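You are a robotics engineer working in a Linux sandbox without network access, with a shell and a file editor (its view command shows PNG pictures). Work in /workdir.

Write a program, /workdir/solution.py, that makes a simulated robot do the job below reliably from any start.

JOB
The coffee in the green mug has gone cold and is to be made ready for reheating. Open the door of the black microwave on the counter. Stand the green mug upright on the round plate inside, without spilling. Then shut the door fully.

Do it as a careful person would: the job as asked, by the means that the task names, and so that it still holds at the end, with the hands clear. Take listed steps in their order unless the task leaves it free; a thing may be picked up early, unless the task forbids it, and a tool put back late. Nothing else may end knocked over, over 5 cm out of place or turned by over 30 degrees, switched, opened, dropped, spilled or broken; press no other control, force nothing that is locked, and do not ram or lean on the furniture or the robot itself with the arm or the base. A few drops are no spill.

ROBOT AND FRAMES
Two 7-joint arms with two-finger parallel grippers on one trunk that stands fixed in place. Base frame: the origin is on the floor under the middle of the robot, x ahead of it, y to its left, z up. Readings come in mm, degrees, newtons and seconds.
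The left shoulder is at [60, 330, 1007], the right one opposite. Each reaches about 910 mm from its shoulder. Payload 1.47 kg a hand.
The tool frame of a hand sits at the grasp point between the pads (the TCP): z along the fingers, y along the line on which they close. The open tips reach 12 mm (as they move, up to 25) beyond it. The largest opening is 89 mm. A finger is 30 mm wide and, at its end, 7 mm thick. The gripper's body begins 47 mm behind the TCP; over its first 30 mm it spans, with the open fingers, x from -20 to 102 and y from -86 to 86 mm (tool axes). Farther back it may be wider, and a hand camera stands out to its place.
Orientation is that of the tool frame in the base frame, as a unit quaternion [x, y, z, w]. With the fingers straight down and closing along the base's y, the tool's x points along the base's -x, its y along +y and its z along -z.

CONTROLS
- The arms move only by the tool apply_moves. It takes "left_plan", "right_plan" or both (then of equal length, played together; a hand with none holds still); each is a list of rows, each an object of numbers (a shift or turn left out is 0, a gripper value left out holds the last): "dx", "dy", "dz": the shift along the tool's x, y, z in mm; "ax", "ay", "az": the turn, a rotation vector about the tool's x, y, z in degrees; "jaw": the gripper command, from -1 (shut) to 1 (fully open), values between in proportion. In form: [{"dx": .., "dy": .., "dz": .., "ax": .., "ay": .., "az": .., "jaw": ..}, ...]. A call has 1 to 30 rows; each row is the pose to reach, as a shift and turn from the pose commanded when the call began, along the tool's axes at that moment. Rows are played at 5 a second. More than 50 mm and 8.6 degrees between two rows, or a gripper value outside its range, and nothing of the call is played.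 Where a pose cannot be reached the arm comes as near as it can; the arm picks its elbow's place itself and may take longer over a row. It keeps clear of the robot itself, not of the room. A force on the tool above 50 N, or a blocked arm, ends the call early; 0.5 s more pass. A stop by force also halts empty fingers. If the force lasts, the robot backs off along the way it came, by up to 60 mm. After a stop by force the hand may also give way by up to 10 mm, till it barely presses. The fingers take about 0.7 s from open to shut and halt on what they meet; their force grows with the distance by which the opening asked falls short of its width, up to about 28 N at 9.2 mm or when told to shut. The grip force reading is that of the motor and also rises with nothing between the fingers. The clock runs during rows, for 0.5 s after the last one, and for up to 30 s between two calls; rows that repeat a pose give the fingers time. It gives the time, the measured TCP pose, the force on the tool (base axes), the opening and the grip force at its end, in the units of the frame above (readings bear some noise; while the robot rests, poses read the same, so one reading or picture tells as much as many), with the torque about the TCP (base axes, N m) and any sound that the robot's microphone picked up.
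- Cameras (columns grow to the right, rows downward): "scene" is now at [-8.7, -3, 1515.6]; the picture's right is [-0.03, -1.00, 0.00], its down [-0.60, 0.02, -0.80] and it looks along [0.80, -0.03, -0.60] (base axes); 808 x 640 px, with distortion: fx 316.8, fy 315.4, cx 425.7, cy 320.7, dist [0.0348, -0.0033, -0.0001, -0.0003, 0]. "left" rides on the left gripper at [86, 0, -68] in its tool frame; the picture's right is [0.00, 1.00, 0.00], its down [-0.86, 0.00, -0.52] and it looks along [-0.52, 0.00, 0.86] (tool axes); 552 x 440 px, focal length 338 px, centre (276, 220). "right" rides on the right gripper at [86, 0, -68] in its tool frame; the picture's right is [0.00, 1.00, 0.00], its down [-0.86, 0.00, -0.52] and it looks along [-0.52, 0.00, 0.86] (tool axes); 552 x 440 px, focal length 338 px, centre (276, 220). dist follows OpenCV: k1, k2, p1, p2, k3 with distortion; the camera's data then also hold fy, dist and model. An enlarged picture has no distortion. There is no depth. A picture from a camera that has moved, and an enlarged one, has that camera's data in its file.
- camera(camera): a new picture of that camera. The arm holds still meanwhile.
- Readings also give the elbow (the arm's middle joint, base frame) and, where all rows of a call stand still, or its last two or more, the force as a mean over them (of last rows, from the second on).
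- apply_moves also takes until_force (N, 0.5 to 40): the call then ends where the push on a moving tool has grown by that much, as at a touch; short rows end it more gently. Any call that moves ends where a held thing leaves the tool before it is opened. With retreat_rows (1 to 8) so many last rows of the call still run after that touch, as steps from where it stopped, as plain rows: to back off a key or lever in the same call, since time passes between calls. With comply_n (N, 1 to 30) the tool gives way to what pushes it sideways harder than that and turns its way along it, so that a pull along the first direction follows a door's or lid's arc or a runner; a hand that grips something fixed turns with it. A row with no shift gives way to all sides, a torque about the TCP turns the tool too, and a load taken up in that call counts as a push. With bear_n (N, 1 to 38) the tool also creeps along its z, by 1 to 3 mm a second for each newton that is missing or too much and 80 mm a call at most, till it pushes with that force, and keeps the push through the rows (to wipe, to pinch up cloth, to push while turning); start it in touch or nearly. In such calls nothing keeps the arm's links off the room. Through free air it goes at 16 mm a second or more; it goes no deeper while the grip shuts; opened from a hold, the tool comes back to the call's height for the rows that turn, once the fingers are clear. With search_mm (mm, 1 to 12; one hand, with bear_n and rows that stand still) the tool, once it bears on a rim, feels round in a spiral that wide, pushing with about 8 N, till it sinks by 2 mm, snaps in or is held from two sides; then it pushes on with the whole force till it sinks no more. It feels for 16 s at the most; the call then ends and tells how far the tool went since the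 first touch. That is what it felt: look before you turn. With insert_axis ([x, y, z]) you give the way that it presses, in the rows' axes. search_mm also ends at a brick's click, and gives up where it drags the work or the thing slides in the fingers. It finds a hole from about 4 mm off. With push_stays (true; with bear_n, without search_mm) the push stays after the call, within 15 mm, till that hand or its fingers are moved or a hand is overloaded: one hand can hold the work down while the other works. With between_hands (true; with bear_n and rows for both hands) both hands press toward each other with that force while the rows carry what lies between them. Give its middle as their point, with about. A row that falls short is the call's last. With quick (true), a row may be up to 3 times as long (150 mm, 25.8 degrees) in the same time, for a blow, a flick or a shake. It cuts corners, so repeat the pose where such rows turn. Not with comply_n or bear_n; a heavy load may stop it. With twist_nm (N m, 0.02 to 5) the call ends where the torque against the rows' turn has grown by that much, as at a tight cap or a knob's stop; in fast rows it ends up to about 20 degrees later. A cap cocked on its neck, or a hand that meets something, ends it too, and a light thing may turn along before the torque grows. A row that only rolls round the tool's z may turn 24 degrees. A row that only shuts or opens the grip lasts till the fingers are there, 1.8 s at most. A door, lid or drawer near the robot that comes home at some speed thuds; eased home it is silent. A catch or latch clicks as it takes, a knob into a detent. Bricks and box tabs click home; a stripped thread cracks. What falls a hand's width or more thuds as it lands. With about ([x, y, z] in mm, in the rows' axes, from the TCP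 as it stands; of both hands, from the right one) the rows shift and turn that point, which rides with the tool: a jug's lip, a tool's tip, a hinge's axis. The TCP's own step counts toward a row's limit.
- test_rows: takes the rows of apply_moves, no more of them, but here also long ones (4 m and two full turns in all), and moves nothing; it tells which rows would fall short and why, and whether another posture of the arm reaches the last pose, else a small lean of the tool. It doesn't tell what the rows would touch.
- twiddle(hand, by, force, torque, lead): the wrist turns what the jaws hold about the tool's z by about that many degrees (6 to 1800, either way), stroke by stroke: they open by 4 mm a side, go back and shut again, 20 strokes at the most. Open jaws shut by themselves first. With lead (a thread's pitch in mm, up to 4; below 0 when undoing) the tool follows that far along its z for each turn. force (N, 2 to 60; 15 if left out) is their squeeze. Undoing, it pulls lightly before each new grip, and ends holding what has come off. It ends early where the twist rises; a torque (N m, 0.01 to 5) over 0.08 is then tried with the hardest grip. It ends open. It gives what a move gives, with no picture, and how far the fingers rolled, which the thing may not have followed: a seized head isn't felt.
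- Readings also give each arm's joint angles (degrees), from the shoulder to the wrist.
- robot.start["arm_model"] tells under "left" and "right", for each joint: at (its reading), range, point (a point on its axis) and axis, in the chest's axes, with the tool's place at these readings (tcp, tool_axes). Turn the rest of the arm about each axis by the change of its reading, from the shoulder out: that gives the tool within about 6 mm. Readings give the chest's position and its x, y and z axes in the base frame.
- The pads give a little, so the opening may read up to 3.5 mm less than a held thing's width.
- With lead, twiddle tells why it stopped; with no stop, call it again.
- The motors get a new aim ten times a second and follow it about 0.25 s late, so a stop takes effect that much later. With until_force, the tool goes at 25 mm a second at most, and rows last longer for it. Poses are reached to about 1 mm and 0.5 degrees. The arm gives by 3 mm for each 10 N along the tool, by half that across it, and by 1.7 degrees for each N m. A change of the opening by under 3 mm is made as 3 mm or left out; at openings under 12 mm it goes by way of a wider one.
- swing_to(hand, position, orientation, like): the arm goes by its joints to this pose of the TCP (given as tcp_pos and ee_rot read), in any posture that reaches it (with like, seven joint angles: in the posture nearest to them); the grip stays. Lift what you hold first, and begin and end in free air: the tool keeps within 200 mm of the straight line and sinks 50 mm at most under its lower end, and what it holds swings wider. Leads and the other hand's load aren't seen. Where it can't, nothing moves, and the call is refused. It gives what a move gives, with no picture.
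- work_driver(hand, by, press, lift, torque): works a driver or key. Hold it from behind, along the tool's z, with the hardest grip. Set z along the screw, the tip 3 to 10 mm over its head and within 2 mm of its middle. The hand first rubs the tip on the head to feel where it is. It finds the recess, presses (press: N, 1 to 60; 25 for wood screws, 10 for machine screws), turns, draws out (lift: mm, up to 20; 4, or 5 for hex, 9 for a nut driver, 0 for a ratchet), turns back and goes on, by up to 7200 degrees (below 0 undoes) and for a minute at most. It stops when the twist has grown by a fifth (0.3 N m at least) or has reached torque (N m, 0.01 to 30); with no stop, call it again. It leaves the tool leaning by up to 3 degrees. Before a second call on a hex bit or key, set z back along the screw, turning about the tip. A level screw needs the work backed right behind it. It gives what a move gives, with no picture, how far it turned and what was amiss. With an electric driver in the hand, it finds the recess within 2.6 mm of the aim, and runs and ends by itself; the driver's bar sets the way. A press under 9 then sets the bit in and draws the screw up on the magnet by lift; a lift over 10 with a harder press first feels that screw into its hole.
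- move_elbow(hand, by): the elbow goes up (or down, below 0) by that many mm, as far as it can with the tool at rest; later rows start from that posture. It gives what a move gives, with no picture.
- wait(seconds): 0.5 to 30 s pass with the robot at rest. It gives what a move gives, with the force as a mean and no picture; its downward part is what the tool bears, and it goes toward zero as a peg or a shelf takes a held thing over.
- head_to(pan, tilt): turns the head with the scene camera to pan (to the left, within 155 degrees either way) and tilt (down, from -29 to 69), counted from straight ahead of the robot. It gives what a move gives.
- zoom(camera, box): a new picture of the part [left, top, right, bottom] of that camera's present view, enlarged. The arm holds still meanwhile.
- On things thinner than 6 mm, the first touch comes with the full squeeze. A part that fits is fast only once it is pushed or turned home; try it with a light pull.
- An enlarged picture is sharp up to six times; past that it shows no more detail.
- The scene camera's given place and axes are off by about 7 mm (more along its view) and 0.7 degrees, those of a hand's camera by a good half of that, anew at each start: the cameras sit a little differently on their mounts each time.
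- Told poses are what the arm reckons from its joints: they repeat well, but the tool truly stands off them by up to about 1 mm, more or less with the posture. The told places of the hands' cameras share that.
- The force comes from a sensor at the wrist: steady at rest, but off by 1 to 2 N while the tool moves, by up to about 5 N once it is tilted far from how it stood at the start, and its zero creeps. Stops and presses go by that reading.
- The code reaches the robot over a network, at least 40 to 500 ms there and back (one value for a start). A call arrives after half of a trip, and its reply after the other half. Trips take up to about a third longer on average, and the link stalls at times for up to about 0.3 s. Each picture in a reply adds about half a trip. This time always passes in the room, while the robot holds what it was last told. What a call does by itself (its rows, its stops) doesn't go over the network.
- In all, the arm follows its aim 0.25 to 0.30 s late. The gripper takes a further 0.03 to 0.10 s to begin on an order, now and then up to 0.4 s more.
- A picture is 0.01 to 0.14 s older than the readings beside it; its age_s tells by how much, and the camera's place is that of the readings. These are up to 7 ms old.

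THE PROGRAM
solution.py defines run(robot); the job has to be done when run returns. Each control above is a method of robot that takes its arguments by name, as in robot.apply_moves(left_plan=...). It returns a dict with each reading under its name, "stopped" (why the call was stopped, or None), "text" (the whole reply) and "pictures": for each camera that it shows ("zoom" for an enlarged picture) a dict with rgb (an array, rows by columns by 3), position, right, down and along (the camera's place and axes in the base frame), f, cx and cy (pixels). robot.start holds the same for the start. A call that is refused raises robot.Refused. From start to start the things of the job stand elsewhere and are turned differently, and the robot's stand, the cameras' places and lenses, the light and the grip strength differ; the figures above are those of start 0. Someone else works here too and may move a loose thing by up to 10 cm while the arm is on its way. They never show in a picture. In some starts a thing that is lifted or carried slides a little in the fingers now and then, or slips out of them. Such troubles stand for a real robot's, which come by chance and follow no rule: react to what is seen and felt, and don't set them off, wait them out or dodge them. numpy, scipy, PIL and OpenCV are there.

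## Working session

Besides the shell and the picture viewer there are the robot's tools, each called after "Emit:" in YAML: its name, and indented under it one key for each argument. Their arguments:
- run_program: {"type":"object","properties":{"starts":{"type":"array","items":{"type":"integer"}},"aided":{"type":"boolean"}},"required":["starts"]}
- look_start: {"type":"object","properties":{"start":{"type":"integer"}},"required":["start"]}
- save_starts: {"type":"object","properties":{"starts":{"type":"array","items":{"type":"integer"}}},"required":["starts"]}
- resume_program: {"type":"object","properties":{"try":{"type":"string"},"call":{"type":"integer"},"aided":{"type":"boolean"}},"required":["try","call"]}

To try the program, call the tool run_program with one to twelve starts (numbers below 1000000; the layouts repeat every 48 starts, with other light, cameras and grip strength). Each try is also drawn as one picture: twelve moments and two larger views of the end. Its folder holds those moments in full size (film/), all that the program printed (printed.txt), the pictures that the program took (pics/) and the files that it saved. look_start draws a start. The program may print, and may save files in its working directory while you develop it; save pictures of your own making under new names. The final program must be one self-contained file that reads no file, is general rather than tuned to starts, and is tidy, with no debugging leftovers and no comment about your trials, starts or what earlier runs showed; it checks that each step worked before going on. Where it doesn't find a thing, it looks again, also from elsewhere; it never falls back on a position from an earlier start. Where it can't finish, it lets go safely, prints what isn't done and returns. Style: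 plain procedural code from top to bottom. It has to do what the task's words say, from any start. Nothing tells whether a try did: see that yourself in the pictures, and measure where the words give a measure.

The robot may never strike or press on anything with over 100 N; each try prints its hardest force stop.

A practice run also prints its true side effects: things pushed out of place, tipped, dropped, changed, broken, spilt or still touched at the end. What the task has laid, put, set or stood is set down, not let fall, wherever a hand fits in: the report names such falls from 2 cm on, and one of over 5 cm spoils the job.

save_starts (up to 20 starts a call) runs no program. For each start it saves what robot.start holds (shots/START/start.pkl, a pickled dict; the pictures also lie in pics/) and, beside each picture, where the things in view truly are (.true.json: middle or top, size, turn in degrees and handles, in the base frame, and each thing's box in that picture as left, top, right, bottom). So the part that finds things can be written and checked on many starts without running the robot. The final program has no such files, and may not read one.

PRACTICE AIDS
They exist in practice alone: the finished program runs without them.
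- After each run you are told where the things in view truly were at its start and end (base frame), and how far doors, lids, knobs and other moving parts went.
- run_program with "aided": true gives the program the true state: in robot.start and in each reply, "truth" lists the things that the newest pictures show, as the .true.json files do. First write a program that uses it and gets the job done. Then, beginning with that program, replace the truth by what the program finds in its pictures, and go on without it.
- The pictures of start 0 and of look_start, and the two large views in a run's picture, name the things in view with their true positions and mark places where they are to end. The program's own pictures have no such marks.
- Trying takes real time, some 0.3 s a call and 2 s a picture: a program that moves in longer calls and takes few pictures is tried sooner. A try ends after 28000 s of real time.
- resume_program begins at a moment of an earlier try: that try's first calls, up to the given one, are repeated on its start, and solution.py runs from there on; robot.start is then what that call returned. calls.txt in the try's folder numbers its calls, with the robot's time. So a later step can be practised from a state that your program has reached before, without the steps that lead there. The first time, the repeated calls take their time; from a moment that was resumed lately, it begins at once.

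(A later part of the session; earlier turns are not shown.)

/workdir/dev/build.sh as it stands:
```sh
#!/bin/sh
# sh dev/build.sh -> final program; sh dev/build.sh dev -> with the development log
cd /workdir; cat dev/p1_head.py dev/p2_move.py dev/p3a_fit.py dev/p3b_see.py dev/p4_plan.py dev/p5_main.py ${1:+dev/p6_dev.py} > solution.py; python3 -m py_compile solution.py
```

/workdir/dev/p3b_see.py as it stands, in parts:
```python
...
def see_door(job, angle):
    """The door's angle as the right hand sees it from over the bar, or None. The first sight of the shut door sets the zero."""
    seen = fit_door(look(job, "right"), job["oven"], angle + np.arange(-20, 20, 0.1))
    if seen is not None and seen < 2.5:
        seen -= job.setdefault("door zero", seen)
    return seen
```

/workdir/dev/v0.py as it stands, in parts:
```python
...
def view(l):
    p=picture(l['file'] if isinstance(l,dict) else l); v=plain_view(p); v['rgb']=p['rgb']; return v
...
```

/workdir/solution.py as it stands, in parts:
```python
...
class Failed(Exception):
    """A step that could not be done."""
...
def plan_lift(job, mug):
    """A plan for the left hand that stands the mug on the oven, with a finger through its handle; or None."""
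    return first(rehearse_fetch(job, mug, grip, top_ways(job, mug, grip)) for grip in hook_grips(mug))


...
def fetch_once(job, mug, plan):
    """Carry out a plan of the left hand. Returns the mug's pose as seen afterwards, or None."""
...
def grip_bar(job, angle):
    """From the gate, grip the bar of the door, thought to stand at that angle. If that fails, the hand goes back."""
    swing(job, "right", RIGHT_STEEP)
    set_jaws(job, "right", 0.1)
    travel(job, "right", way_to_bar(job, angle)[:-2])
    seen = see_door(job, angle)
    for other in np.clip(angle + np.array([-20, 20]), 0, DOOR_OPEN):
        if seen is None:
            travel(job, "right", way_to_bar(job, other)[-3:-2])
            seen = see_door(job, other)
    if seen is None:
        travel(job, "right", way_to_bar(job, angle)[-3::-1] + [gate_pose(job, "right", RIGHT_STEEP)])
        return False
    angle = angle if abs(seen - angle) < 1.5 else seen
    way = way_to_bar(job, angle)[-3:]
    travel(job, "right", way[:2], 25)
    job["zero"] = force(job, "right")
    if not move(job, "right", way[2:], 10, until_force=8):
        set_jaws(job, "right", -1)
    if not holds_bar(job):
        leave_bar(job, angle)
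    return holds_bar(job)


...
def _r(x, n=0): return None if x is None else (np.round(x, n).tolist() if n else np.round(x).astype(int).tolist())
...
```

Emit:
run_program:
  starts: [1050,1045,1036,1013,1015,1051,1024,1035,1031,1018,1038,1027]

```text
start 1050: the program ran to its end; ended at 256 s after 142 calls; force stops 0; side effects: none; picture: runs/026_start1050/film.png
truly, at the start (base frame, mm): microwave door middle [648.0, -94.0, 1041.0], turned to 0.0 degrees (shut 0.0, open 100.0); mug middle [699.0, 138.0, 947.0], turned 9.0 degrees; microwave power dial middle [620.0, -324.0, 1094.0], turned to 180.0 degrees (shut 0.0, open 180.0); microwave timer dial middle [620.0, -324.0, 997.0], turned to 0.0 degrees (shut 0.0, open 300.0)
truly, at the end (base frame, mm): microwave door middle [648.0, -94.0, 1041.0], turned to 0.0 degrees (shut 0.0, open 100.0); mug middle [810.0, -83.0, 999.0], turned 102.0 degrees; microwave power dial middle [620.0, -324.0, 1094.0], turned to 180.0 degrees (shut 0.0, open 180.0); microwave timer dial middle [620.0, -324.0, 997.0], turned to 0.0 degrees (shut 0.0, open 300.0)
truly, parts that move: microwave door turns from 0 (shut) to 100 (open) degrees: 0 at the start, 0 to 86.5 on the way, 0 at the end; microwave power dial turns from 0 (shut) to 180 (open) degrees: 180 at the start, 180 to 180 on the way, 180 at the end; microwave timer dial turns from 0 (shut) to 300 (open) degrees: 0 at the start, 0 to 0 on the way, 0 at the end; microwave turntable turns from 0 (shut) to 90 (open) degrees: 0 at the start, -0.1 to 0 on the way, -0.1 at the end; coffee machine switch turns from -7 (shut) to 7 (open) degrees: -7 at the start, -7 to -7 on the way, -7 at the end; coffee machine lid turns from 0 (shut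) to 100 (open) degrees: -0 at the start, -0 to -0 on the way, -0 at the end
oven [635.4, 79.4, 900.0, 0.2]
Done: the mug stands on the plate and the door is shut.

start 1045: the program ran to its end; ended at 259 s after 144 calls; force stops 0; side effects: none; picture: runs/026_start1045/film.png
truly, at the start (base frame, mm): microwave door middle [598.0, -94.0, 1041.0], turned to 0.0 degrees (shut 0.0, open 100.0); mug middle [593.0, 146.0, 947.0], turned 122.0 degrees; microwave power dial middle [570.0, -324.0, 1094.0], turned to 180.0 degrees (shut 0.0, open 180.0); microwave timer dial middle [570.0, -324.0, 997.0], turned to 0.0 degrees (shut 0.0, open 300.0)
truly, at the end (base frame, mm): microwave door middle [598.0, -94.0, 1041.0], turned to 0.0 degrees (shut 0.0, open 100.0); mug middle [760.0, -122.0, 999.0], turned -98.0 degrees; microwave power dial middle [570.0, -324.0, 1094.0], turned to 180.0 degrees (shut 0.0, open 180.0); microwave timer dial middle [570.0, -324.0, 997.0], turned to 0.0 degrees (shut 0.0, open 300.0)
truly, parts that move: microwave door turns from 0 (shut) to 100 (open) degrees: 0 at the start, 0 to 85.8 on the way, 0 at the end; microwave power dial turns from 0 (shut) to 180 (open) degrees: 180 at the start, 180 to 180 on the way, 180 at the end; microwave timer dial turns from 0 (shut) to 300 (open) degrees: 0 at the start, 0 to 0 on the way, 0 at the end; microwave turntable turns from 0 (shut) to 90 (open) degrees: 0 at the start, -0.2 to 0.3 on the way, 0.3 at the end; coffee machine switch turns from -7 (shut) to 7 (open) degrees: -7 at the start, -7 to -7 on the way, -7 at the end; coffee machine lid turns from 0 (shut) to 100 (open) degrees: -0 at the start, -0 to -0 on the way, -0 at the end
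oven [583.0, 77.8, 900.0, 0.0]
Done: the mug stands on the plate and the door is shut.

start 1036: the program ran to its end; ended at 290 s after 144 calls; force stops 0; side effects: none; picture: runs/026_start1036/film.png
truly, at the start (base frame, mm): microwave door middle [548.0, -94.0, 1041.0], turned to 0.0 degrees (shut 0.0, open 100.0); mug middle [567.0, 145.0, 947.0], turned -152.0 degrees; microwave power dial middle [520.0, -324.0, 1094.0], turned to 180.0 degrees (shut 0.0, open 180.0); microwave timer dial middle [520.0, -324.0, 997.0], turned to 0.0 degrees (shut 0.0, open 300.0)
truly, at the end (base frame, mm): microwave door middle [548.0, -94.0, 1041.0], turned to -0.0 degrees (shut 0.0, open 100.0); mug middle [708.0, -122.0, 999.0], turned -97.0 degrees; microwave power dial middle [520.0, -324.0, 1094.0], turned to 180.0 degrees (shut 0.0, open 180.0); microwave timer dial middle [520.0, -324.0, 997.0], turned to 0.0 degrees (shut 0.0, open 300.0); coffee machine lid middle [938.0, 500.0, 1206.0], turned to -0.0 degrees (shut 0.0, open 100.0); coffee machine switch middle [815.0, 442.0, 918.0], turned to -7.0 degrees (shut -7.0, open 7.0); coffee jug middle [872.0, 500.0, 1006.0], turned 180.0 degrees
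truly, parts that move: microwave door turns from 0 (shut) to 100 (open) degrees: 0 at the start, 0 to 85.7 on the way, -0 at the end; microwave power dial turns from 0 (shut) to 180 (open) degrees: 180 at the start, 180 to 180 on the way, 180 at the end; microwave timer dial turns from 0 (shut) to 300 (open) degrees: 0 at the start, 0 to 0 on the way, 0 at the end; microwave turntable turns from 0 (shut) to 90 (open) degrees: 0 at the start, 0 to 0 on the way, -0 at the end; coffee machine switch turns from -7 (shut) to 7 (open) degrees: -7 at the start, -7 to -7 on the way, -7 at the end; coffee machine lid turns from 0 (shut) to 100 (open) degrees: -0 at the start, -0 to -0 on the way, -0 at the end
oven [533.6, 77.5, 900.0, 0.1]
Done: the mug stands on the plate and the door is shut.

start 1013: the program ran to its end; ended at 263 s after 142 calls; force stops 0; side effects: none; picture: runs/026_start1013/film.png
truly, at the start (base frame, mm): microwave door middle [698.0, -144.0, 1041.0], turned to 0.0 degrees (shut 0.0, open 100.0); mug middle [823.0, 94.0, 947.0], turned -41.0 degrees; microwave timer dial middle [670.0, -374.0, 997.0], turned to 0.0 degrees (shut 0.0, open 300.0)
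truly, at the end (base frame, mm): microwave door middle [698.0, -144.0, 1041.0], turned to -0.0 degrees (shut 0.0, open 100.0); mug middle [859.0, -172.0, 999.0], turned -100.0 degrees; microwave power dial middle [670.0, -374.0, 1094.0], turned to 180.0 degrees (shut 0.0, open 180.0); microwave timer dial middle [670.0, -374.0, 997.0], turned to 0.0 degrees (shut 0.0, open 300.0)
truly, parts that move: microwave door turns from 0 (shut) to 100 (open) degrees: 0 at the start, 0 to 86.9 on the way, -0 at the end; microwave timer dial turns from 0 (shut) to 300 (open) degrees: 0 at the start, 0 to 0 on the way, 0 at the end; microwave power dial turns from 0 (shut) to 180 (open) degrees: 180 at the start, 180 to 180 on the way, 180 at the end; microwave turntable turns from 0 (shut) to 90 (open) degrees: 0 at the start, -0.3 to 0 on the way, -0.2 at the end; coffee machine switch turns from -7 (shut) to 7 (open) degrees: -7 at the start, -7 to -7 on the way, -7 at the end; coffee machine lid turns from 0 (shut) to 100 (open) degrees: -0 at the start, -0 to -0 on the way, -0 at the end
oven [685.5, 29.4, 900.0, 0.2]
Done: the mug stands on the plate and the door is shut.

start 1015: the program ran to its end; ended at 226 s after 124 calls; force stops 0; side effects: none; picture: runs/026_start1015/film.png
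truly, at the start (base frame, mm): microwave door middle [548.0, -94.0, 1041.0], turned to 0.0 degrees (shut 0.0, open 100.0); mug middle [567.0, 179.0, 947.0], turned 55.0 degrees; microwave power dial middle [520.0, -323.0, 1094.0], turned to 180.0 degrees (shut 0.0, open 180.0); microwave timer dial middle [520.0, -323.0, 997.0], turned to 0.0 degrees (shut 0.0, open 300.0)
truly, at the end (base frame, mm): microwave door middle [548.0, -94.0, 1041.0], turned to -0.0 degrees (shut 0.0, open 100.0); mug middle [708.0, -83.0, 999.0], turned 99.0 degrees; microwave power dial middle [520.0, -323.0, 1094.0], turned to 180.0 degrees (shut 0.0, open 180.0); microwave timer dial middle [520.0, -323.0, 997.0], turned to 0.0 degrees (shut 0.0, open 300.0); coffee machine lid middle [938.0, 501.0, 1206.0], turned to -0.0 degrees (shut 0.0, open 100.0); coffee machine switch middle [815.0, 442.0, 918.0], turned to -7.0 degrees (shut -7.0, open 7.0); coffee jug middle [872.0, 500.0, 1006.0], turned 180.0 degrees
truly, parts that move: microwave door turns from 0 (shut) to 100 (open) degrees: 0 at the start, 0 to 86.6 on the way, -0 at the end; microwave power dial turns from 0 (shut) to 180 (open) degrees: 180 at the start, 180 to 180 on the way, 180 at the end; microwave timer dial turns from 0 (shut) to 300 (open) degrees: 0 at the start, 0 to 0 on the way, 0 at the end; coffee machine lid turns from 0 (shut) to 100 (open) degrees: -0 at the start, -0 to -0 on the way, -0 at the end; coffee machine switch turns from -7 (shut) to 7 (open) degrees: -7 at the start, -7 to -7 on the way, -7 at the end; microwave turntable turns from 0 (shut) to 90 (open) degrees: 0 at the start, 0 to 2 on the way, 2 at the end
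oven [534.7, 79.7, 900.0, -0.0]
Done: the mug stands on the plate and the door is shut.

start 1051: the program ran to its end; ended at 222 s after 121 calls; force stops 0; side effects: none; picture: runs/026_start1051/film.png
truly, at the start (base frame, mm): microwave door middle [598.0, -44.0, 1041.0], turned to 0.0 degrees (shut 0.0, open 100.0); mug middle [601.0, 197.0, 947.0], turned -116.0 degrees; microwave plate top [763.0, -53.0, 952.0], turned -90.0 degrees; microwave power dial middle [570.0, -274.0, 1094.0], turned to 180.0 degrees (shut 0.0, open 180.0); microwave timer dial middle [570.0, -274.0, 997.0], turned to 0.0 degrees (shut 0.0, open 300.0)
truly, at the end (base frame, mm): microwave door middle [598.0, -44.0, 1041.0], turned to -0.0 degrees (shut 0.0, open 100.0); mug middle [761.0, -69.0, 999.0], turned -98.0 degrees; microwave power dial middle [570.0, -274.0, 1094.0], turned to 180.0 degrees (shut 0.0, open 180.0); microwave timer dial middle [570.0, -274.0, 997.0], turned to 0.0 degrees (shut 0.0, open 300.0)
truly, parts that move: microwave door turns from 0 (shut) to 100 (open) degrees: 0 at the start, 0 to 86.8 on the way, -0 at the end; microwave power dial turns from 0 (shut) to 180 (open) degrees: 180 at the start, 180 to 180 on the way, 180 at the end; microwave timer dial turns from 0 (shut) to 300 (open) degrees: 0 at the start, 0 to 0 on the way, 0 at the end; microwave turntable turns from 0 (shut) to 90 (open) degrees: 0 at the start, -0.1 to 0.3 on the way, 0.3 at the end; coffee machine switch turns from -7 (shut) to 7 (open) degrees: -7 at the start, -7 to -7 on the way, -7 at the end
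oven [586.2, 131.0, 900.0, 0.1]
Done: the mug stands on the plate and the door is shut.

start 1024: the program ran to its end; ended at 255 s after 122 calls; force stops 0; side effects: none; picture: runs/026_start1024/film.png
truly, at the start (base frame, mm): microwave door middle [598.0, -44.0, 1041.0], turned to 0.0 degrees (shut 0.0, open 100.0); mug middle [579.0, 634.0, 947.0], turned -110.0 degrees; microwave plate top [763.0, -53.0, 952.0], turned -90.0 degrees; microwave power dial middle [570.0, -274.0, 1094.0], turned to 180.0 degrees (shut 0.0, open 180.0); microwave timer dial middle [570.0, -274.0, 997.0], turned to 0.0 degrees (shut 0.0, open 300.0)
truly, at the end (base frame, mm): microwave door middle [598.0, -44.0, 1041.0], turned to 0.0 degrees (shut 0.0, open 100.0); mug middle [761.0, -70.0, 999.0], turned -101.0 degrees; microwave power dial middle [570.0, -274.0, 1094.0], turned to 180.0 degrees (shut 0.0, open 180.0); microwave timer dial middle [570.0, -274.0, 997.0], turned to 0.0 degrees (shut 0.0, open 300.0)
truly, parts that move: microwave door turns from 0 (shut) to 100 (open) degrees: 0 at the start, 0 to 86.4 on the way, 0 at the end; microwave power dial turns from 0 (shut) to 180 (open) degrees: 180 at the start, 180 to 180 on the way, 180 at the end; microwave timer dial turns from 0 (shut) to 300 (open) degrees: 0 at the start, 0 to 0 on the way, 0 at the end; coffee machine switch turns from -7 (shut) to 7 (open) degrees: -7 at the start, -7 to -7 on the way, -7 at the end; microwave turntable turns from 0 (shut) to 90 (open) degrees: 0 at the start, 0 to 0 on the way, 0 at the end
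oven [586.8, 127.7, 900.0, 0.2]
Done: the mug stands on the plate and the door is shut.

start 1035: the program ran to its end; ended at 214 s after 121 calls; force stops 0; side effects: none; picture: runs/026_start1035/film.png
truly, at the start (base frame, mm): microwave door middle [548.0, -94.0, 1041.0], turned to 0.0 degrees (shut 0.0, open 100.0); mug middle [638.0, 618.0, 947.0], turned 81.0 degrees; microwave power dial middle [520.0, -324.0, 1094.0], turned to 180.0 degrees (shut 0.0, open 180.0); microwave timer dial middle [520.0, -324.0, 997.0], turned to 0.0 degrees (shut 0.0, open 300.0)
truly, at the end (base frame, mm): microwave door middle [548.0, -94.0, 1041.0], turned to -0.0 degrees (shut 0.0, open 100.0); mug middle [709.0, -87.0, 999.0], turned 102.0 degrees; microwave power dial middle [520.0, -324.0, 1094.0], turned to 180.0 degrees (shut 0.0, open 180.0); microwave timer dial middle [520.0, -324.0, 997.0], turned to 0.0 degrees (shut 0.0, open 300.0); coffee machine lid middle [938.0, 500.0, 1206.0], turned to -0.0 degrees (shut 0.0, open 100.0); coffee machine switch middle [815.0, 442.0, 918.0], turned to -7.0 degrees (shut -7.0, open 7.0); coffee jug middle [872.0, 500.0, 1006.0], turned 180.0 degrees
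truly, parts that move: microwave door turns from 0 (shut) to 100 (open) degrees: 0 at the start, 0 to 85.8 on the way, -0 at the end; microwave power dial turns from 0 (shut) to 180 (open) degrees: 180 at the start, 180 to 180 on the way, 180 at the end; microwave timer dial turns from 0 (shut) to 300 (open) degrees: 0 at the start, 0 to 0 on the way, 0 at the end; coffee machine lid turns from 0 (shut) to 100 (open) degrees: -0 at the start, -0 to -0 on the way, -0 at the end; coffee machine switch turns from -7 (shut) to 7 (open) degrees: -7 at the start, -7 to -7 on the way, -7 at the end; kettle switch turns from 0 (shut) to 14 (open) degrees: 0 at the start, 0 to 0 on the way, 0 at the end; microwave turntable turns from 0 (shut) to 90 (open) degrees: 0 at the start, -0.1 to 0 on the way, -0.1 at the end
oven [534.2, 76.8, 900.0, 0.2]
Done: the mug stands on the plate and the door is shut.

start 1031: the program ran to its end; ended at 264 s after 123 calls; force stops 0; side effects: none; picture: runs/026_start1031/film.png
truly, at the start (base frame, mm): microwave door middle [548.0, -44.0, 1041.0], turned to 0.0 degrees (shut 0.0, open 100.0); mug middle [566.0, 549.0, 947.0], turned -46.0 degrees; microwave power dial middle [520.0, -274.0, 1094.0], turned to 180.0 degrees (shut 0.0, open 180.0); microwave timer dial middle [520.0, -274.0, 997.0], turned to 0.0 degrees (shut 0.0, open 300.0); microwave turntable middle [713.0, -53.0, 948.0], turned to 0.0 degrees (shut 0.0, open 90.0)
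truly, at the end (base frame, mm): microwave door middle [548.0, -44.0, 1041.0], turned to 0.0 degrees (shut 0.0, open 100.0); mug middle [710.0, -72.0, 999.0], turned -97.0 degrees; microwave plate top [713.0, -53.0, 952.0], turned -90.0 degrees; microwave power dial middle [520.0, -274.0, 1094.0], turned to 180.0 degrees (shut 0.0, open 180.0); microwave timer dial middle [520.0, -274.0, 997.0], turned to 0.0 degrees (shut 0.0, open 300.0); coffee machine switch middle [815.0, 492.0, 918.0], turned to -7.0 degrees (shut -7.0, open 7.0); coffee machine lid middle [938.0, 550.0, 1206.0], turned to -0.0 degrees (shut 0.0, open 100.0); coffee jug middle [872.0, 550.0, 1006.0], turned 180.0 degrees
truly, parts that move: microwave door turns from 0 (shut) to 100 (open) degrees: 0 at the start, 0 to 86.2 on the way, 0 at the end; microwave power dial turns from 0 (shut) to 180 (open) degrees: 180 at the start, 180 to 180 on the way, 180 at the end; microwave timer dial turns from 0 (shut) to 300 (open) degrees: 0 at the start, 0 to 0 on the way, 0 at the end; microwave turntable turns from 0 (shut) to 90 (open) degrees: 0 at the start, -0.5 to 0 on the way, -0.2 at the end; coffee machine switch turns from -7 (shut) to 7 (open) degrees: -7 at the start, -7 to -7 on the way, -7 at the end; coffee machine lid turns from 0 (shut) to 100 (open) degrees: -0 at the start, -0 to -0 on the way, -0 at the end
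oven [535.6, 126.6, 900.0, -0.1]
Done: the mug stands on the plate and the door is shut.

start 1018: the program ran to its end; ended at 214 s after 117 calls; force stops 0; side effects: none; picture: runs/026_start1018/film.png
truly, at the start (base frame, mm): microwave door middle [598.0, -144.0, 1041.0], turned to 0.0 degrees (shut 0.0, open 100.0); mug middle [611.0, 389.0, 947.0], turned -91.0 degrees; microwave power dial middle [570.0, -373.0, 1094.0], turned to 180.0 degrees (shut 0.0, open 180.0); microwave timer dial middle [570.0, -373.0, 997.0], turned to 0.0 degrees (shut 0.0, open 300.0)
truly, at the end (base frame, mm): microwave door middle [598.0, -144.0, 1041.0], turned to 0.0 degrees (shut 0.0, open 100.0); mug middle [761.0, -171.0, 999.0], turned -100.0 degrees; microwave power dial middle [570.0, -373.0, 1094.0], turned to 180.0 degrees (shut 0.0, open 180.0); microwave timer dial middle [570.0, -373.0, 997.0], turned to 0.0 degrees (shut 0.0, open 300.0)
truly, parts that move: microwave door turns from 0 (shut) to 100 (open) degrees: 0 at the start, 0 to 87 on the way, 0 at the end; microwave power dial turns from 0 (shut) to 180 (open) degrees: 180 at the start, 180 to 180 on the way, 180 at the end; microwave timer dial turns from 0 (shut) to 300 (open) degrees: 0 at the start, 0 to 0 on the way, 0 at the end; coffee machine lid turns from 0 (shut) to 100 (open) degrees: -0 at the start, -0 to -0 on the way, -0 at the end; coffee machine switch turns from -7 (shut) to 7 (open) degrees: -7 at the start, -7 to -7 on the way, -7 at the end; microwave turntable turns from 0 (shut) to 90 (open) degrees: 0 at the start, 0 to 0 on the way, 0 at the end
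oven [587.3, 29.3, 900.0, 0.3]
Done: the mug stands on the plate and the door is shut.

start 1038: the program ran to its end; ended at 246 s after 141 calls; force stops 0; side effects: none; picture: runs/026_start1038/film.png
truly, at the start (base frame, mm): microwave door middle [548.0, -94.0, 1041.0], turned to 0.0 degrees (shut 0.0, open 100.0); mug middle [685.0, 227.0, 947.0], turned 166.0 degrees; microwave power dial middle [520.0, -324.0, 1094.0], turned to 180.0 degrees (shut 0.0, open 180.0); microwave timer dial middle [520.0, -324.0, 997.0], turned to 0.0 degrees (shut 0.0, open 300.0); microwave turntable middle [713.0, -103.0, 948.0], turned to 0.0 degrees (shut 0.0, open 90.0)
truly, at the end (base frame, mm): microwave door middle [548.0, -94.0, 1041.0], turned to 0.0 degrees (shut 0.0, open 100.0); mug middle [707.0, -83.0, 999.0], turned 102.0 degrees; microwave power dial middle [520.0, -324.0, 1094.0], turned to 180.0 degrees (shut 0.0, open 180.0); microwave timer dial middle [520.0, -324.0, 997.0], turned to 0.0 degrees (shut 0.0, open 300.0); coffee machine lid middle [938.0, 500.0, 1206.0], turned to -0.0 degrees (shut 0.0, open 100.0); coffee machine switch middle [815.0, 442.0, 918.0], turned to -7.0 degrees (shut -7.0, open 7.0); coffee jug middle [872.0, 500.0, 1006.0], turned 180.0 degrees
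truly, parts that move: microwave door turns from 0 (shut) to 100 (open) degrees: 0 at the start, 0 to 85.4 on the way, 0 at the end; microwave power dial turns from 0 (shut) to 180 (open) degrees: 180 at the start, 180 to 180 on the way, 180 at the end; microwave timer dial turns from 0 (shut) to 300 (open) degrees: 0 at the start, 0 to 0 on the way, 0 at the end; microwave turntable turns from 0 (shut) to 90 (open) degrees: 0 at the start, 0 to 0.1 on the way, 0.1 at the end; coffee machine lid turns from 0 (shut) to 100 (open) degrees: -0 at the start, -0 to -0 on the way, -0 at the end; coffee machine switch turns from -7 (shut) to 7 (open) degrees: -7 at the start, -7 to -7 on the way, -7 at the end
oven [533.1, 76.5, 900.0, 0.0]
Done: the mug stands on the plate and the door is shut.

start 1027: the program ran to its end; ended at 218 s after 123 calls; force stops 0; side effects: none; picture: runs/026_start1027/film.png
truly, at the start (base frame, mm): microwave door middle [598.0, -44.0, 1041.0], turned to 0.0 degrees (shut 0.0, open 100.0); mug middle [723.0, 254.0, 947.0], turned 101.0 degrees; microwave plate top [763.0, -52.0, 952.0], turned -90.0 degrees; microwave power dial middle [570.0, -273.0, 1094.0], turned to 180.0 degrees (shut 0.0, open 180.0); microwave timer dial middle [570.0, -273.0, 997.0], turned to 0.0 degrees (shut 0.0, open 300.0)
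truly, at the end (base frame, mm): microwave door middle [598.0, -44.0, 1041.0], turned to -0.0 degrees (shut 0.0, open 100.0); mug middle [762.0, -34.0, 999.0], turned 98.0 degrees; microwave power dial middle [570.0, -273.0, 1094.0], turned to 180.0 degrees (shut 0.0, open 180.0); microwave timer dial middle [570.0, -273.0, 997.0], turned to 0.0 degrees (shut 0.0, open 300.0)
truly, parts that move: microwave door turns from 0 (shut) to 100 (open) degrees: 0 at the start, 0 to 86.8 on the way, -0 at the end; microwave power dial turns from 0 (shut) to 180 (open) degrees: 180 at the start, 180 to 180 on the way, 180 at the end; microwave timer dial turns from 0 (shut) to 300 (open) degrees: 0 at the start, 0 to 0 on the way, 0 at the end; microwave turntable turns from 0 (shut) to 90 (open) degrees: 0 at the start, -0.4 to 0 on the way, -0.4 at the end; coffee machine switch turns from -7 (shut) to 7 (open) degrees: -7 at the start, -7 to -7 on the way, -7 at the end
oven [586.8, 129.1, 900.0, 0.2]
Done: the mug stands on the plate and the door is shut.
```

```bash
cd /workdir; rm -rf dev/good; mkdir dev/good; cp dev/p*.py dev/good/; for d in runs/026_*; do echo "== $d"; grep -E "^(take|stop|home|bar|door)" $d/trace.txt | cut -c1-200 | sed 's/stopped in row//; s/the force on the tool changed by as muc//' ; done | head -170; grep -il "thud\|crack\|left the tool\|slip" runs/026_*/calls.txt
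```

```text
== runs/026_start1013
take left 65.8 [805, 112, 966, -29, 35] True 78.7 F [1, 0, 3]
stop left 72.6  3 (left hand): h [723, 336, 973, -70, 35] goal [722, 334, 953, -70, 35] {'until_force': 4}
take left 102.6 [727, 319, 947, 4, 8] True 77.4 F [2, 2, 5]
stop left 116.3  10 (left hand):  [776, -40, 1228, 10, 8] goal [776, -40, 1207, 10, 8] {'until_force': 4}
door 19 0.0 0.0 -0.1
bar True [-1, -3, 0]
door 20 86.1 86.2 -0.1
take right 180.2 [773, -41, 1218, 11, 3] True 77.4 F [1, 1, 0]
stop right 204.0  7 (right hand):  [864, -151, 1009, 0, 3] goal [863, -151, 992, 0, 3] {'until_force': 4}
door 26 86.1 86.3 -0.1
bar True [-3, 0, 0]
home True 0.0 [-17, 0, -8]
door 27 0.0 0.0 -0.1
== runs/026_start1015
take left 61.1 [557, 166, 949, -42, 8] True 77.7 F [-2, -1, 0]
stop left 75.8  13 (left hand):  [630, -10, 1219, 15, 8] goal [630, -10, 1209, 15, 8] {'until_force': 4}
door 14 0.0 0.0 -0.2
bar True [-1, -3, 0]
door 15 86.0 86.2 -0.2
take right 138.5 [630, -9, 1220, 15, 3] True 77.7 F [0, -1, 1]
stop right 164.0  10 (right hand): the force on the tool changed by as mu [712, -101, 1002, 0, 3] goal [712, -101, 992, 0, 3] {'until_force': 4}
door 21 86.0 86.4 -0.2
bar True [-1, 0, 0]
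home True 0.0 [-17, -1, -4]
door 22 0.0 -0.1 -0.2
== runs/026_start1018
take left 57.7 [609, 409, 949, 3, 8] True 78.1 F [1, 2, 1]
stop left 72.5  11 (left hand):  [683, -61, 1223, 15, 8] goal [683, -60, 1209, 15, 8] {'until_force': 4}
door 14 0.0 0.0 1.5
bar True [0, -2, 0]
door 15 86.1 88.2 1.5
take right 136.3 [683, -60, 1221, 18, 3] True 77.5 F [0, 0, 3]
stop right 160.8  7 (right hand):  [765, -150, 1010, 0, 3] goal [765, -151, 994, 0, 3] {'until_force': 4}
door 21 88.2 88.2 1.5
bar True [-6, 0, 1]
home True 2.2 [-15, 1, -1]
door 22 0.0 0.2 1.5
== runs/026_start1024
take left 68.4 [582, 652, 949, -12, 8] True 77.5 F [-1, 0, 3]
stop left 86.2  11 (left hand):  [682, 38, 1226, 15, 8] goal [682, 38, 1210, 15, 8] {'until_force': 4}
door 14 0.0 0.0 0.6
bar True [1, 3, 0]
door 15 85.9 87.0 0.6
take right 159.5 [680, 36, 1219, 14, 3] True 77.5 F [0, -1, 1]
stop right 184.7  9 (right hand):  [764, -52, 1004, 0, 3] goal [764, -53, 993, 0, 3] {'until_force': 4}
door 21 85.9 87.0 0.6
bar True [-3, 1, 0]
home True 0.1 [-16, -1, -1]
door 22 0.0 0.0 0.6
== runs/026_start1027
take left 57.6 [726, 238, 949, 3, 8] True 77.5 F [0, -1, -2]
stop left 70.5  13 (left hand):  [682, 39, 1219, 15, 8] goal [682, 39, 1210, 15, 8] {'until_force': 4}
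door 14 0.0 0.0 1.1
bar True [-1, -3, 1]
door 15 86.0 87.3 1.1
take right 132.1 [680, 39, 1220, 15, 3] True 77.5 F [0, 0, 0]
stop right 156.5  9 (right hand):  [764, -51, 1002, 0, 3] goal [764, -51, 992, 0, 3] {'until_force': 4}
door 21 86.0 87.4 1.1
bar True [-2, 0, 0]
home True 0.1 [-21, -1, -3]
door 22 0.0 0.1 1.1
== runs/026_start1031
take left 71.0 [551, 561, 949, 47, 8] True 77.9 F [0, 0, 0]
stop left 88.0  14 (left hand):  [630, 37, 1217, 15, 8] goal [630, 36, 1207, 15, 8] {'until_force': 4}
door 14 0.0 0.0 0.1
bar True [1, 4, 0]
door 15 86.0 86.9 0.1
take right 165.2 [628, 36, 1219, 19, 3] True 77.6 F [1, 0, -1]
stop right 192.1  9 (right hand):  [712, -54, 1002, 0, 3] goal [712, -55, 992, 0, 3] {'until_force': 4}
door 21 86.0 86.9 0.1
bar True [-2, 0, 1]
home True -0.2 [-16, -1, -2]
door 22 0.0 0.0 0.1
== runs/026_start1035
take left 56.9 [637, 600, 949, -17, 8] True 77.6 F [-2, -2, 0]
stop left 72.3  10 (left hand):  [630, -13, 1226, 15, 8] goal [629, -13, 1209, 15, 8] {'until_force': 4}
door 14 0.0 0.0 0.3
bar True [1, 2, 0]
door 15 86.1 87.0 0.3
take right 133.0 [627, -11, 1221, 19, 3] True 77.6 F [0, 1, 0]
stop right 156.1  9 (right hand):  [712, -104, 1003, 0, 3] goal [712, -104, 992, 0, 3] {'until_force': 4}
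door 21 86.1 87.0 0.3
bar True [0, 0, 0]
home True 0.5 [-20, 1, -1]
door 22 0.0 -0.1 0.3
== runs/026_start1036
take left 69.1 [580, 154, 949, -50, 8] True 76.3 F [0, 0, 0]
stop left 76.8  5 (left hand): h [570, 338, 949, -11, 8] goal [570, 338, 939, -11, 8] {'until_force': 4}
take left 109.7 [570, 337, 949, -16, 8] True 77.2 F [0, 0, 0]
stop left 124.2  12 (left hand):  [629, -12, 1219, 15, 8] goal [629, -12, 1209, 15, 8] {'until_force': 4}
door 19 0.0 0.0 0.1
bar True [1, 3, 0]
door 20 86.0 86.7 0.1
take right 194.0 [627, -14, 1219, 14, 3] True 77.5 F [1, 0, 0]
stop right 221.5  9 (right hand):  [711, -104, 1004, 0, 3] goal [711, -103, 993, 0, 3] {'until_force': 4}
door 26 86.0 86.6 0.1
bar True [3, 0, 0]
home True 0.0 [-18, 0, -5]
door 27 0.0 0.0 0.1
== runs/026_start1038
take left 55.9 [699, 221, 967, -14, 55] True 77.2 F [0, 1, 0]
stop left 63.9  5 (left hand): h [572, 338, 968, -98, 55] goal [572, 338, 957, -98, 55] {'until_force': 4}
take left 92.5 [569, 337, 950, -15, 8] True 77.6 F [0, 0, 0]
stop left 105.2  12 (left hand):  [628, -13, 1220, 15, 8] goal [628, -13, 1208, 15, 8] {'until_force': 4}
door 19 0.0 0.0 -0.3
bar True [0, 2, 0]
door 20 85.9 86.2 -0.3
take right 166.2 [627, -15, 1220, 17, 3] True 77.6 F [-1, 0, -1]
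stop right 188.9  8 (right hand):  [710, -104, 1008, 0, 3] goal [710, -104, 993, 0, 3] {'until_force': 4}
door 26 85.9 86.2 -0.3
bar True [2, 0, 0]
home True -0.0 [-19, -1, 2]
door 27 0.0 0.0 -0.3
== runs/026_start1045
take left 60.1 [601, 131, 967, -58, 55] True 77.0 F [0, 0, 0]
stop left 70.3  5 (left hand): h [621, 337, 967, 68, 55] goal [621, 337, 956, 68, 55] {'until_force': 4}
take left 98.2 [619, 341, 948, -15, 8] True 77.7 F [0, -1, 2]
stop left 111.2  10 (left hand):  [673, 8, 1226, 10, 8] goal [673, 8, 1209, 10, 8] {'until_force': 4}
door 19 0.0 0.0 -0.4
bar True [1, 2, 0]
door 20 86.1 85.8 -0.4
take right 173.4 [671, 6, 1219, 10, 3] True 77.7 F [-1, 0, 0]
stop right 197.3  9 (right hand):  [761, -104, 1002, 0, 3] goal [760, -103, 991, 0, 3] {'until_force': 4}
door 26 86.1 85.9 -0.4
bar True [3, 0, 0]
home True -0.1 [-22, -3, -1]
door 27 0.0 -0.1 -0.4
== runs/026_start1050
take left 62.0 [679, 139, 964, -36, 25] True 78.4 F [0, 0, -1]
stop left 69.6  4 (left hand): h [669, 335, 965, 37, 25] goal [669, 336, 954, 37, 25] {'until_force': 4}
take left 97.7 [674, 342, 948, -12, 8] True 77.6 F [-2, 1, -1]
stop left 111.4  11 (left hand):  [730, -10, 1223, 15, 8] goal [731, -10, 1209, 15, 8] {'until_force': 4}
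door 19 0.0 0.0 0.2
bar True [-1, -2, 0]
door 20 86.0 86.4 0.2
take right 173.9 [727, -7, 1220, 20, 3] True 77.6 F [0, 0, 0]
stop right 197.9  9 (right hand):  [813, -100, 1002, 0, 3] goal [813, -101, 992, 0, 3] {'until_force': 4}
door 26 86.0 86.5 0.2
bar True [-2, 0, 0]
home True -0.1 [-18, -1, -2]
door 27 0.0 0.0 0.2
== runs/026_start1051
take left 61.0 [608, 217, 949, -23, 8] True 78.1 F [-2, -1, -1]
stop left 73.1  10 (left hand):  [682, 41, 1227, 15, 8] goal [681, 41, 1209, 15, 8] {'until_force': 4}
door 14 0.0 0.0 0.9
bar True [-4, -8, 2]
door 15 85.9 86.3 0.9
take right 137.1 [679, 42, 1219, 21, 3] True 77.6 F [-2, -2, 1]
stop right 160.5  7 (right hand):  [763, -49, 1008, 0, 3] goal [764, -50, 990, 0, 3] {'until_force': 4}
door 21 85.9 86.3 0.9
bar True [-3, 1, 0]
home True 0.4 [-15, 0, -1]
door 22 0.0 0.0 0.9
```

View /workdir/runs/026_start1036/film.png

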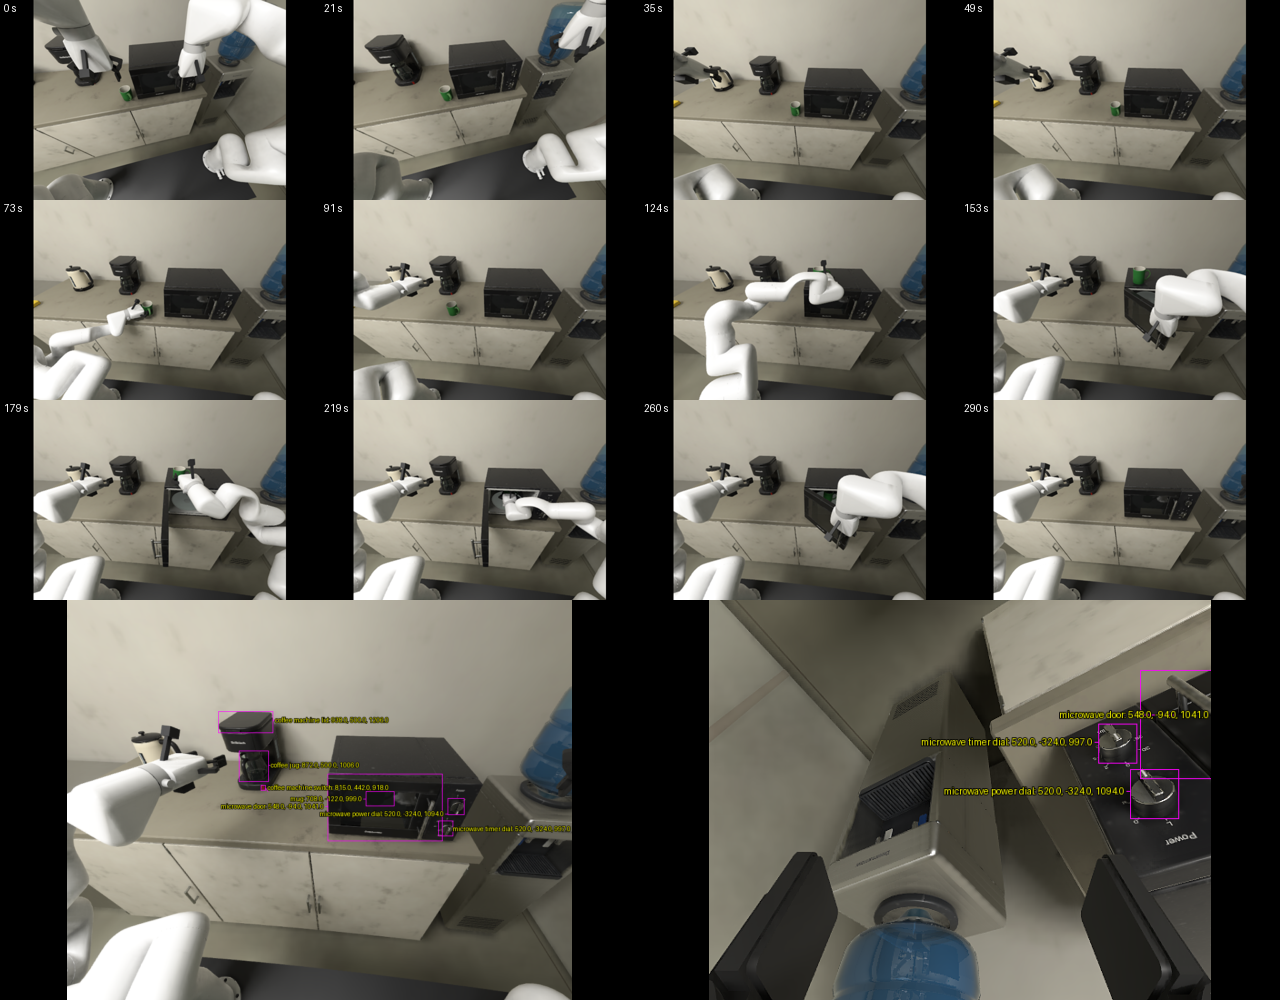

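```bash
cd /workdir; ls -ld --time-style=full-iso runs/026_*/film.png runs/026_*/solution.py | awk '{print $7,$9}' | sort | cut -c1-8,19-; for d in runs/026_*; do echo "$d: $(grep '^mug' $d/trace.txt | awk -F'from guess' '{print $2}' | tr -d '\n' | cut -c1-260)"; done; cat runs/026_start1018/calls.txt | tail -32 | cut -c1-170
```

```text
00:00:00 runs/026_start1013/film.png
00:00:00 runs/026_start1015/film.png
00:00:00 runs/026_start1018/film.png
00:00:00 runs/026_start1024/film.png
00:00:00 runs/026_start1027/film.png
00:00:00 runs/026_start1031/film.png
00:00:00 runs/026_start1035/film.png
00:00:00 runs/026_start1036/film.png
00:00:00 runs/026_start1038/film.png
00:00:00 runs/026_start1045/film.png
00:00:00 runs/026_start1050/film.png
00:00:00 runs/026_start1051/film.png
03:09:26 runs/026_start1035/solution.py
03:09:27 runs/026_start1051/solution.py
03:09:27 runs/026_start1038/solution.py
03:09:28 runs/026_start1027/solution.py
03:12:30 runs/026_start1031/solution.py
03:12:33 runs/026_start1013/solution.py
03:12:36 runs/026_start1050/solution.py
03:12:41 runs/026_start1018/solution.py
03:15:32 runs/026_start1036/solution.py
03:15:37 runs/026_start1015/solution.py
03:15:42 runs/026_start1024/solution.py
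03:15:43 runs/026_start1045/solution.py
runs/026_start1013:  [23, 0, -1, 132]  [-8, 3, -1, 1]  [1, -1, -1, -1]  [0, -1, -1, 0]  [0, 0, 0, 0]  [0, 1, 0, 0]  [4, -11, 0, -10]  [1, 3, -1, 0]  [1, -1, 1, 0]  [-1, 0, 0, 0]  [-1, 0, 1, 1]  [-2, -1, 0, -1]  [1, -3, 1, 0]  [-1, -1, 1, 1]  [0, 0, 0, -1]  [0, -1, 0, 0]  [3, -5, 
runs/026_start1015:  [23, 2, -1, -141]  [-3, 0, 0, -1]  [1, -2, -1, 0]  [0, 0, 1, 0]  [-1, 1, 0, 1]  [0, 1, 1, 1]  [2, 0, 0, -1]  [0, 0, 0, 0]  [0, 0, 0, 0]  [1, 0, 0, 1]  [0, 1, 0, 0]  [4, 1, -1, 3] 
runs/026_start1018:  [17, 16, -1, 56]  [-7, 3, 0, 1]  [2, -2, -1, -1]  [1, -1, 0, 0]  [0, 0, 0, 0]  [-2, 0, 1, 1]  [1, 0, 1, -2]  [0, 2, 0, 1]  [0, 0, 0, 1]  [0, 0, 0, -1]  [-2, 1, 0, 1]  [5, -4, -2, -4] 
runs/026_start1024:  [17, 14, -1, 0]  [-7, 2, -1, 23]  [3, -1, -1, 0]  [1, -1, 0, 0]  [0, 0, 0, 0]  [-2, -1, 1, 0]  [0, -1, 0, -1]  [1, 2, 1, 1]  [-1, 0, 1, 1]  [0, 0, 0, -1]  [-1, 2, 0, 1]  [5, -1, -2, -4] 
runs/026_start1027:  [20, -3, -1, -100]  [-5, 0, 0, 1]  [2, 0, -1, 0]  [1, 0, 1, 0]  [-1, 0, 0, 1]  [-3, 0, 2, -1]  [1, 1, 0, 0]  [0, 1, 0, 0]  [-1, 0, 0, -1]  [1, 0, 0, 1]  [-1, 0, 0, 2]  [5, 0, -2, 1] 
runs/026_start1031:  [13, 15, -1, 91]  [-4, 4, -1, -1]  [1, 0, -1, -1]  [1, 1, 0, 0]  [0, 0, 0, -1]  [-2, -2, 2, 1]  [0, 1, -1, 0]  [1, 2, 0, 1]  [0, 0, 1, 1]  [0, 0, 0, -1]  [0, 3, 0, 1]  [4, -1, -1, 1] 
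runs/026_start1035:  [16, 9, -1, -142]  [6, 5, 0, -1]  [0, -1, -1, 1]  [1, 0, 1, 0]  [-1, 0, 0, 1]  [-3, 0, 1, -2]  [0, 3, 0, 6]  [-2, 3, 0, 0]  [0, 0, 0, 0]  [0, 0, 0, 1]  [0, 2, 0, 2]  [4, 0, -2, 4] 
runs/026_start1036:  [26, 4, -1, 10]  [-5, -1, 0, 5]  [2, -1, -1, 0]  [1, -1, 0, 0]  [0, 0, 0, -1]  [-2, 1, 1, 1]  [2, -1, -1, -2]  [-1, 0, -1, 0]  [2, 0, 1, 0]  [0, 0, 0, -1]  [-2, 0, 1, 1]  [1, 0, 0, -1]  [3, 3, 1, 1]  [-1, -1, 1, 1]  [0, 0, 0, -1]  [-2, 0, 0, 1]  [6, -2, -2, 0
runs/026_start1038:  [24, 4, 0, -30]  [-2, 0, 0, -1]  [1, 0, 0, 0]  [0, 0, 0, 0]  [0, 0, 0, 0]  [-1, -1, 1, 0]  [0, -1, 0, -1]  [3, 0, -1, 0]  [1, 0, -1, 0]  [0, 0, 0, 1]  [-2, -1, 1, -1]  [0, 0, 1, 4]  [1, 3, 1, -1]  [-1, -1, 1, 0]  [0, 1, 0, 1]  [0, 1, -1, 1]  [3, 4, -1, 5] 
runs/026_start1045:  [25, -5, -1, -69]  [-6, -1, 0, -1]  [-1, -1, -1, 0]  [2, 2, 0, 0]  [0, 0, 0, 0]  [0, 0, 1, 0]  [-1, 3, 0, 0]  [3, -1, -1, 1]  [1, 0, 1, 0]  [-1, 0, 0, -1]  [-1, 1, 1, 1]  [-1, -3, 0, 0]  [0, -1, 0, 0]  [0, -1, 0, 1]  [1, 0, 0, -1]  [-1, -1, 0, -1]  [5, -1, -2
runs/026_start1050:  [25, 2, -1, 0]  [-6, -2, 0, 178]  [1, -2, 0, 0]  [-1, 0, 0, 1]  [-1, 1, 0, 0]  [1, 0, 1, 0]  [2, 1, -1, 2]  [2, -1, -1, -1]  [0, 0, 1, 0]  [-1, 0, 0, 1]  [-2, 1, 1, 0]  [-1, 3, 0, 4]  [-1, 2, 0, 0]  [0, 0, 0, 0]  [1, 0, 0, 1]  [-1, 1, 0, 1]  [4, 1, -2, 5] 
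runs/026_start1051:  [23, 12, 0, 46]  [-7, 0, 0, 0]  [1, -2, -1, 1]  [1, -1, 0, 0]  [0, 0, 0, 0]  [-1, 2, 1, 1]  [0, -1, 0, 1]  [0, -2, 0, 0]  [0, 0, 0, 1]  [0, 0, 0, -1]  [-1, -1, 0, 0]  [4, -4, -2, -1] 
86 158.6 s apply_moves
87 160.8 s apply_moves
88 161.9 s apply_moves
89 163.1 s apply_moves
90 164.2 s apply_moves
91 166.1 s apply_moves
92 166.3 s camera
93 169.2 s apply_moves
94 171.9 s apply_moves
95 173.8 s apply_moves
96 178.1 s apply_moves
97 180.5 s swing_to
98 181.8 s apply_moves
99 185.7 s apply_moves
100 185.9 s camera
101 187.8 s apply_moves
102 190.4 s apply_moves
103 191.8 s apply_moves
104 193.3 s apply_moves
105 194.8 s apply_moves
106 196.3 s apply_moves
107 198.0 s apply_moves
108 199.6 s apply_moves
109 201.1 s apply_moves
110 202.6 s apply_moves
111 204.1 s apply_moves
112 205.7 s apply_moves
113 207.8 s apply_moves
114 209.8 s apply_moves
115 210.0 s camera
116 212.5 s apply_moves
117 213.8 s apply_moves
```

```bash
cd /workdir; python3 - <<'E'
def sub(f,a,b):
    s=open(f).read(); assert s.count(a)==1,(f,a,s.count(a)); open(f,'w').write(s.replace(a,b))
sub('dev/p3b_see.py','''    if seen is not None and seen < 2.5:
        seen -= job.setdefault("door zero", seen)
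    return seen
''','''    if seen is None:
        return None
    return seen - job.setdefault("door zero", seen if seen < 2.5 else 0.0)
''')
E
cat > dev/p7_faults.py <<'E'


# ---------------------------------------------------------------- injected faults (development only)
FAULT = {}
_stage, _find, _guesses, _set_down, _swing_door, _run2 = stage_mug, find_mug, mug_guesses, set_down, swing_door, run
def stage_mug(job):
    global TOP_PLACES
    mug = _stage(job)
    if "top" in FAULT:
        dx, dy, dh = FAULT.pop("top"); keep = TOP_PLACES
        TOP_PLACES = [(x + dx, y + dy, h + dh) for x, y, h in keep]
        plan = plan_lift(job, mug); print("shift plan", plan is not None)
        if plan: print("shifted", _r(mug), _r(fetch_once(job, mug, plan)))
        TOP_PLACES = keep
    return mug
def find_mug(job):
    return _find(job) + FAULT.pop("counter", 0)
def mug_guesses(view, oven):
    return [] if "blind" in FAULT and view["size"][0] > 600 else _guesses(view, oven)
def set_down(job, hand, pose):
    if FAULT.get("abort") == hand: FAULT.pop("abort"); raise Failed("injected")
    _set_down(job, hand, pose)
def run(robot):
    t = robot.start["truth"]; t = t["things"] if isinstance(t, dict) else t
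    y = [x for x in t if x["name"] == "mug"][0]["centre"][1]
    CASES = {389: {"top": (90, 0, 0)}, 254: {"top": (0, -95, 0)}, 618: {"top": (50, 45, 30)}, 549: {"counter": np.array([-30, 90, 0, 0])},
             634: {"counter": np.array([70, -70, 0, 0])}, 179: {"blind": 1}, 197: {"abort": "right"}, 227: {"counter": np.array([-60, 75, 0, 25]), "top": (-35, -60, -20)}}
    FAULT.update(CASES[min(CASES, key=lambda k: abs(k - y))]); print("fault", FAULT)
    _run2(robot)
E
sh dev/build.sh dev; cat dev/p7_faults.py >> solution.py; python3 -m py_compile solution.py
```

```text
(no output)
```

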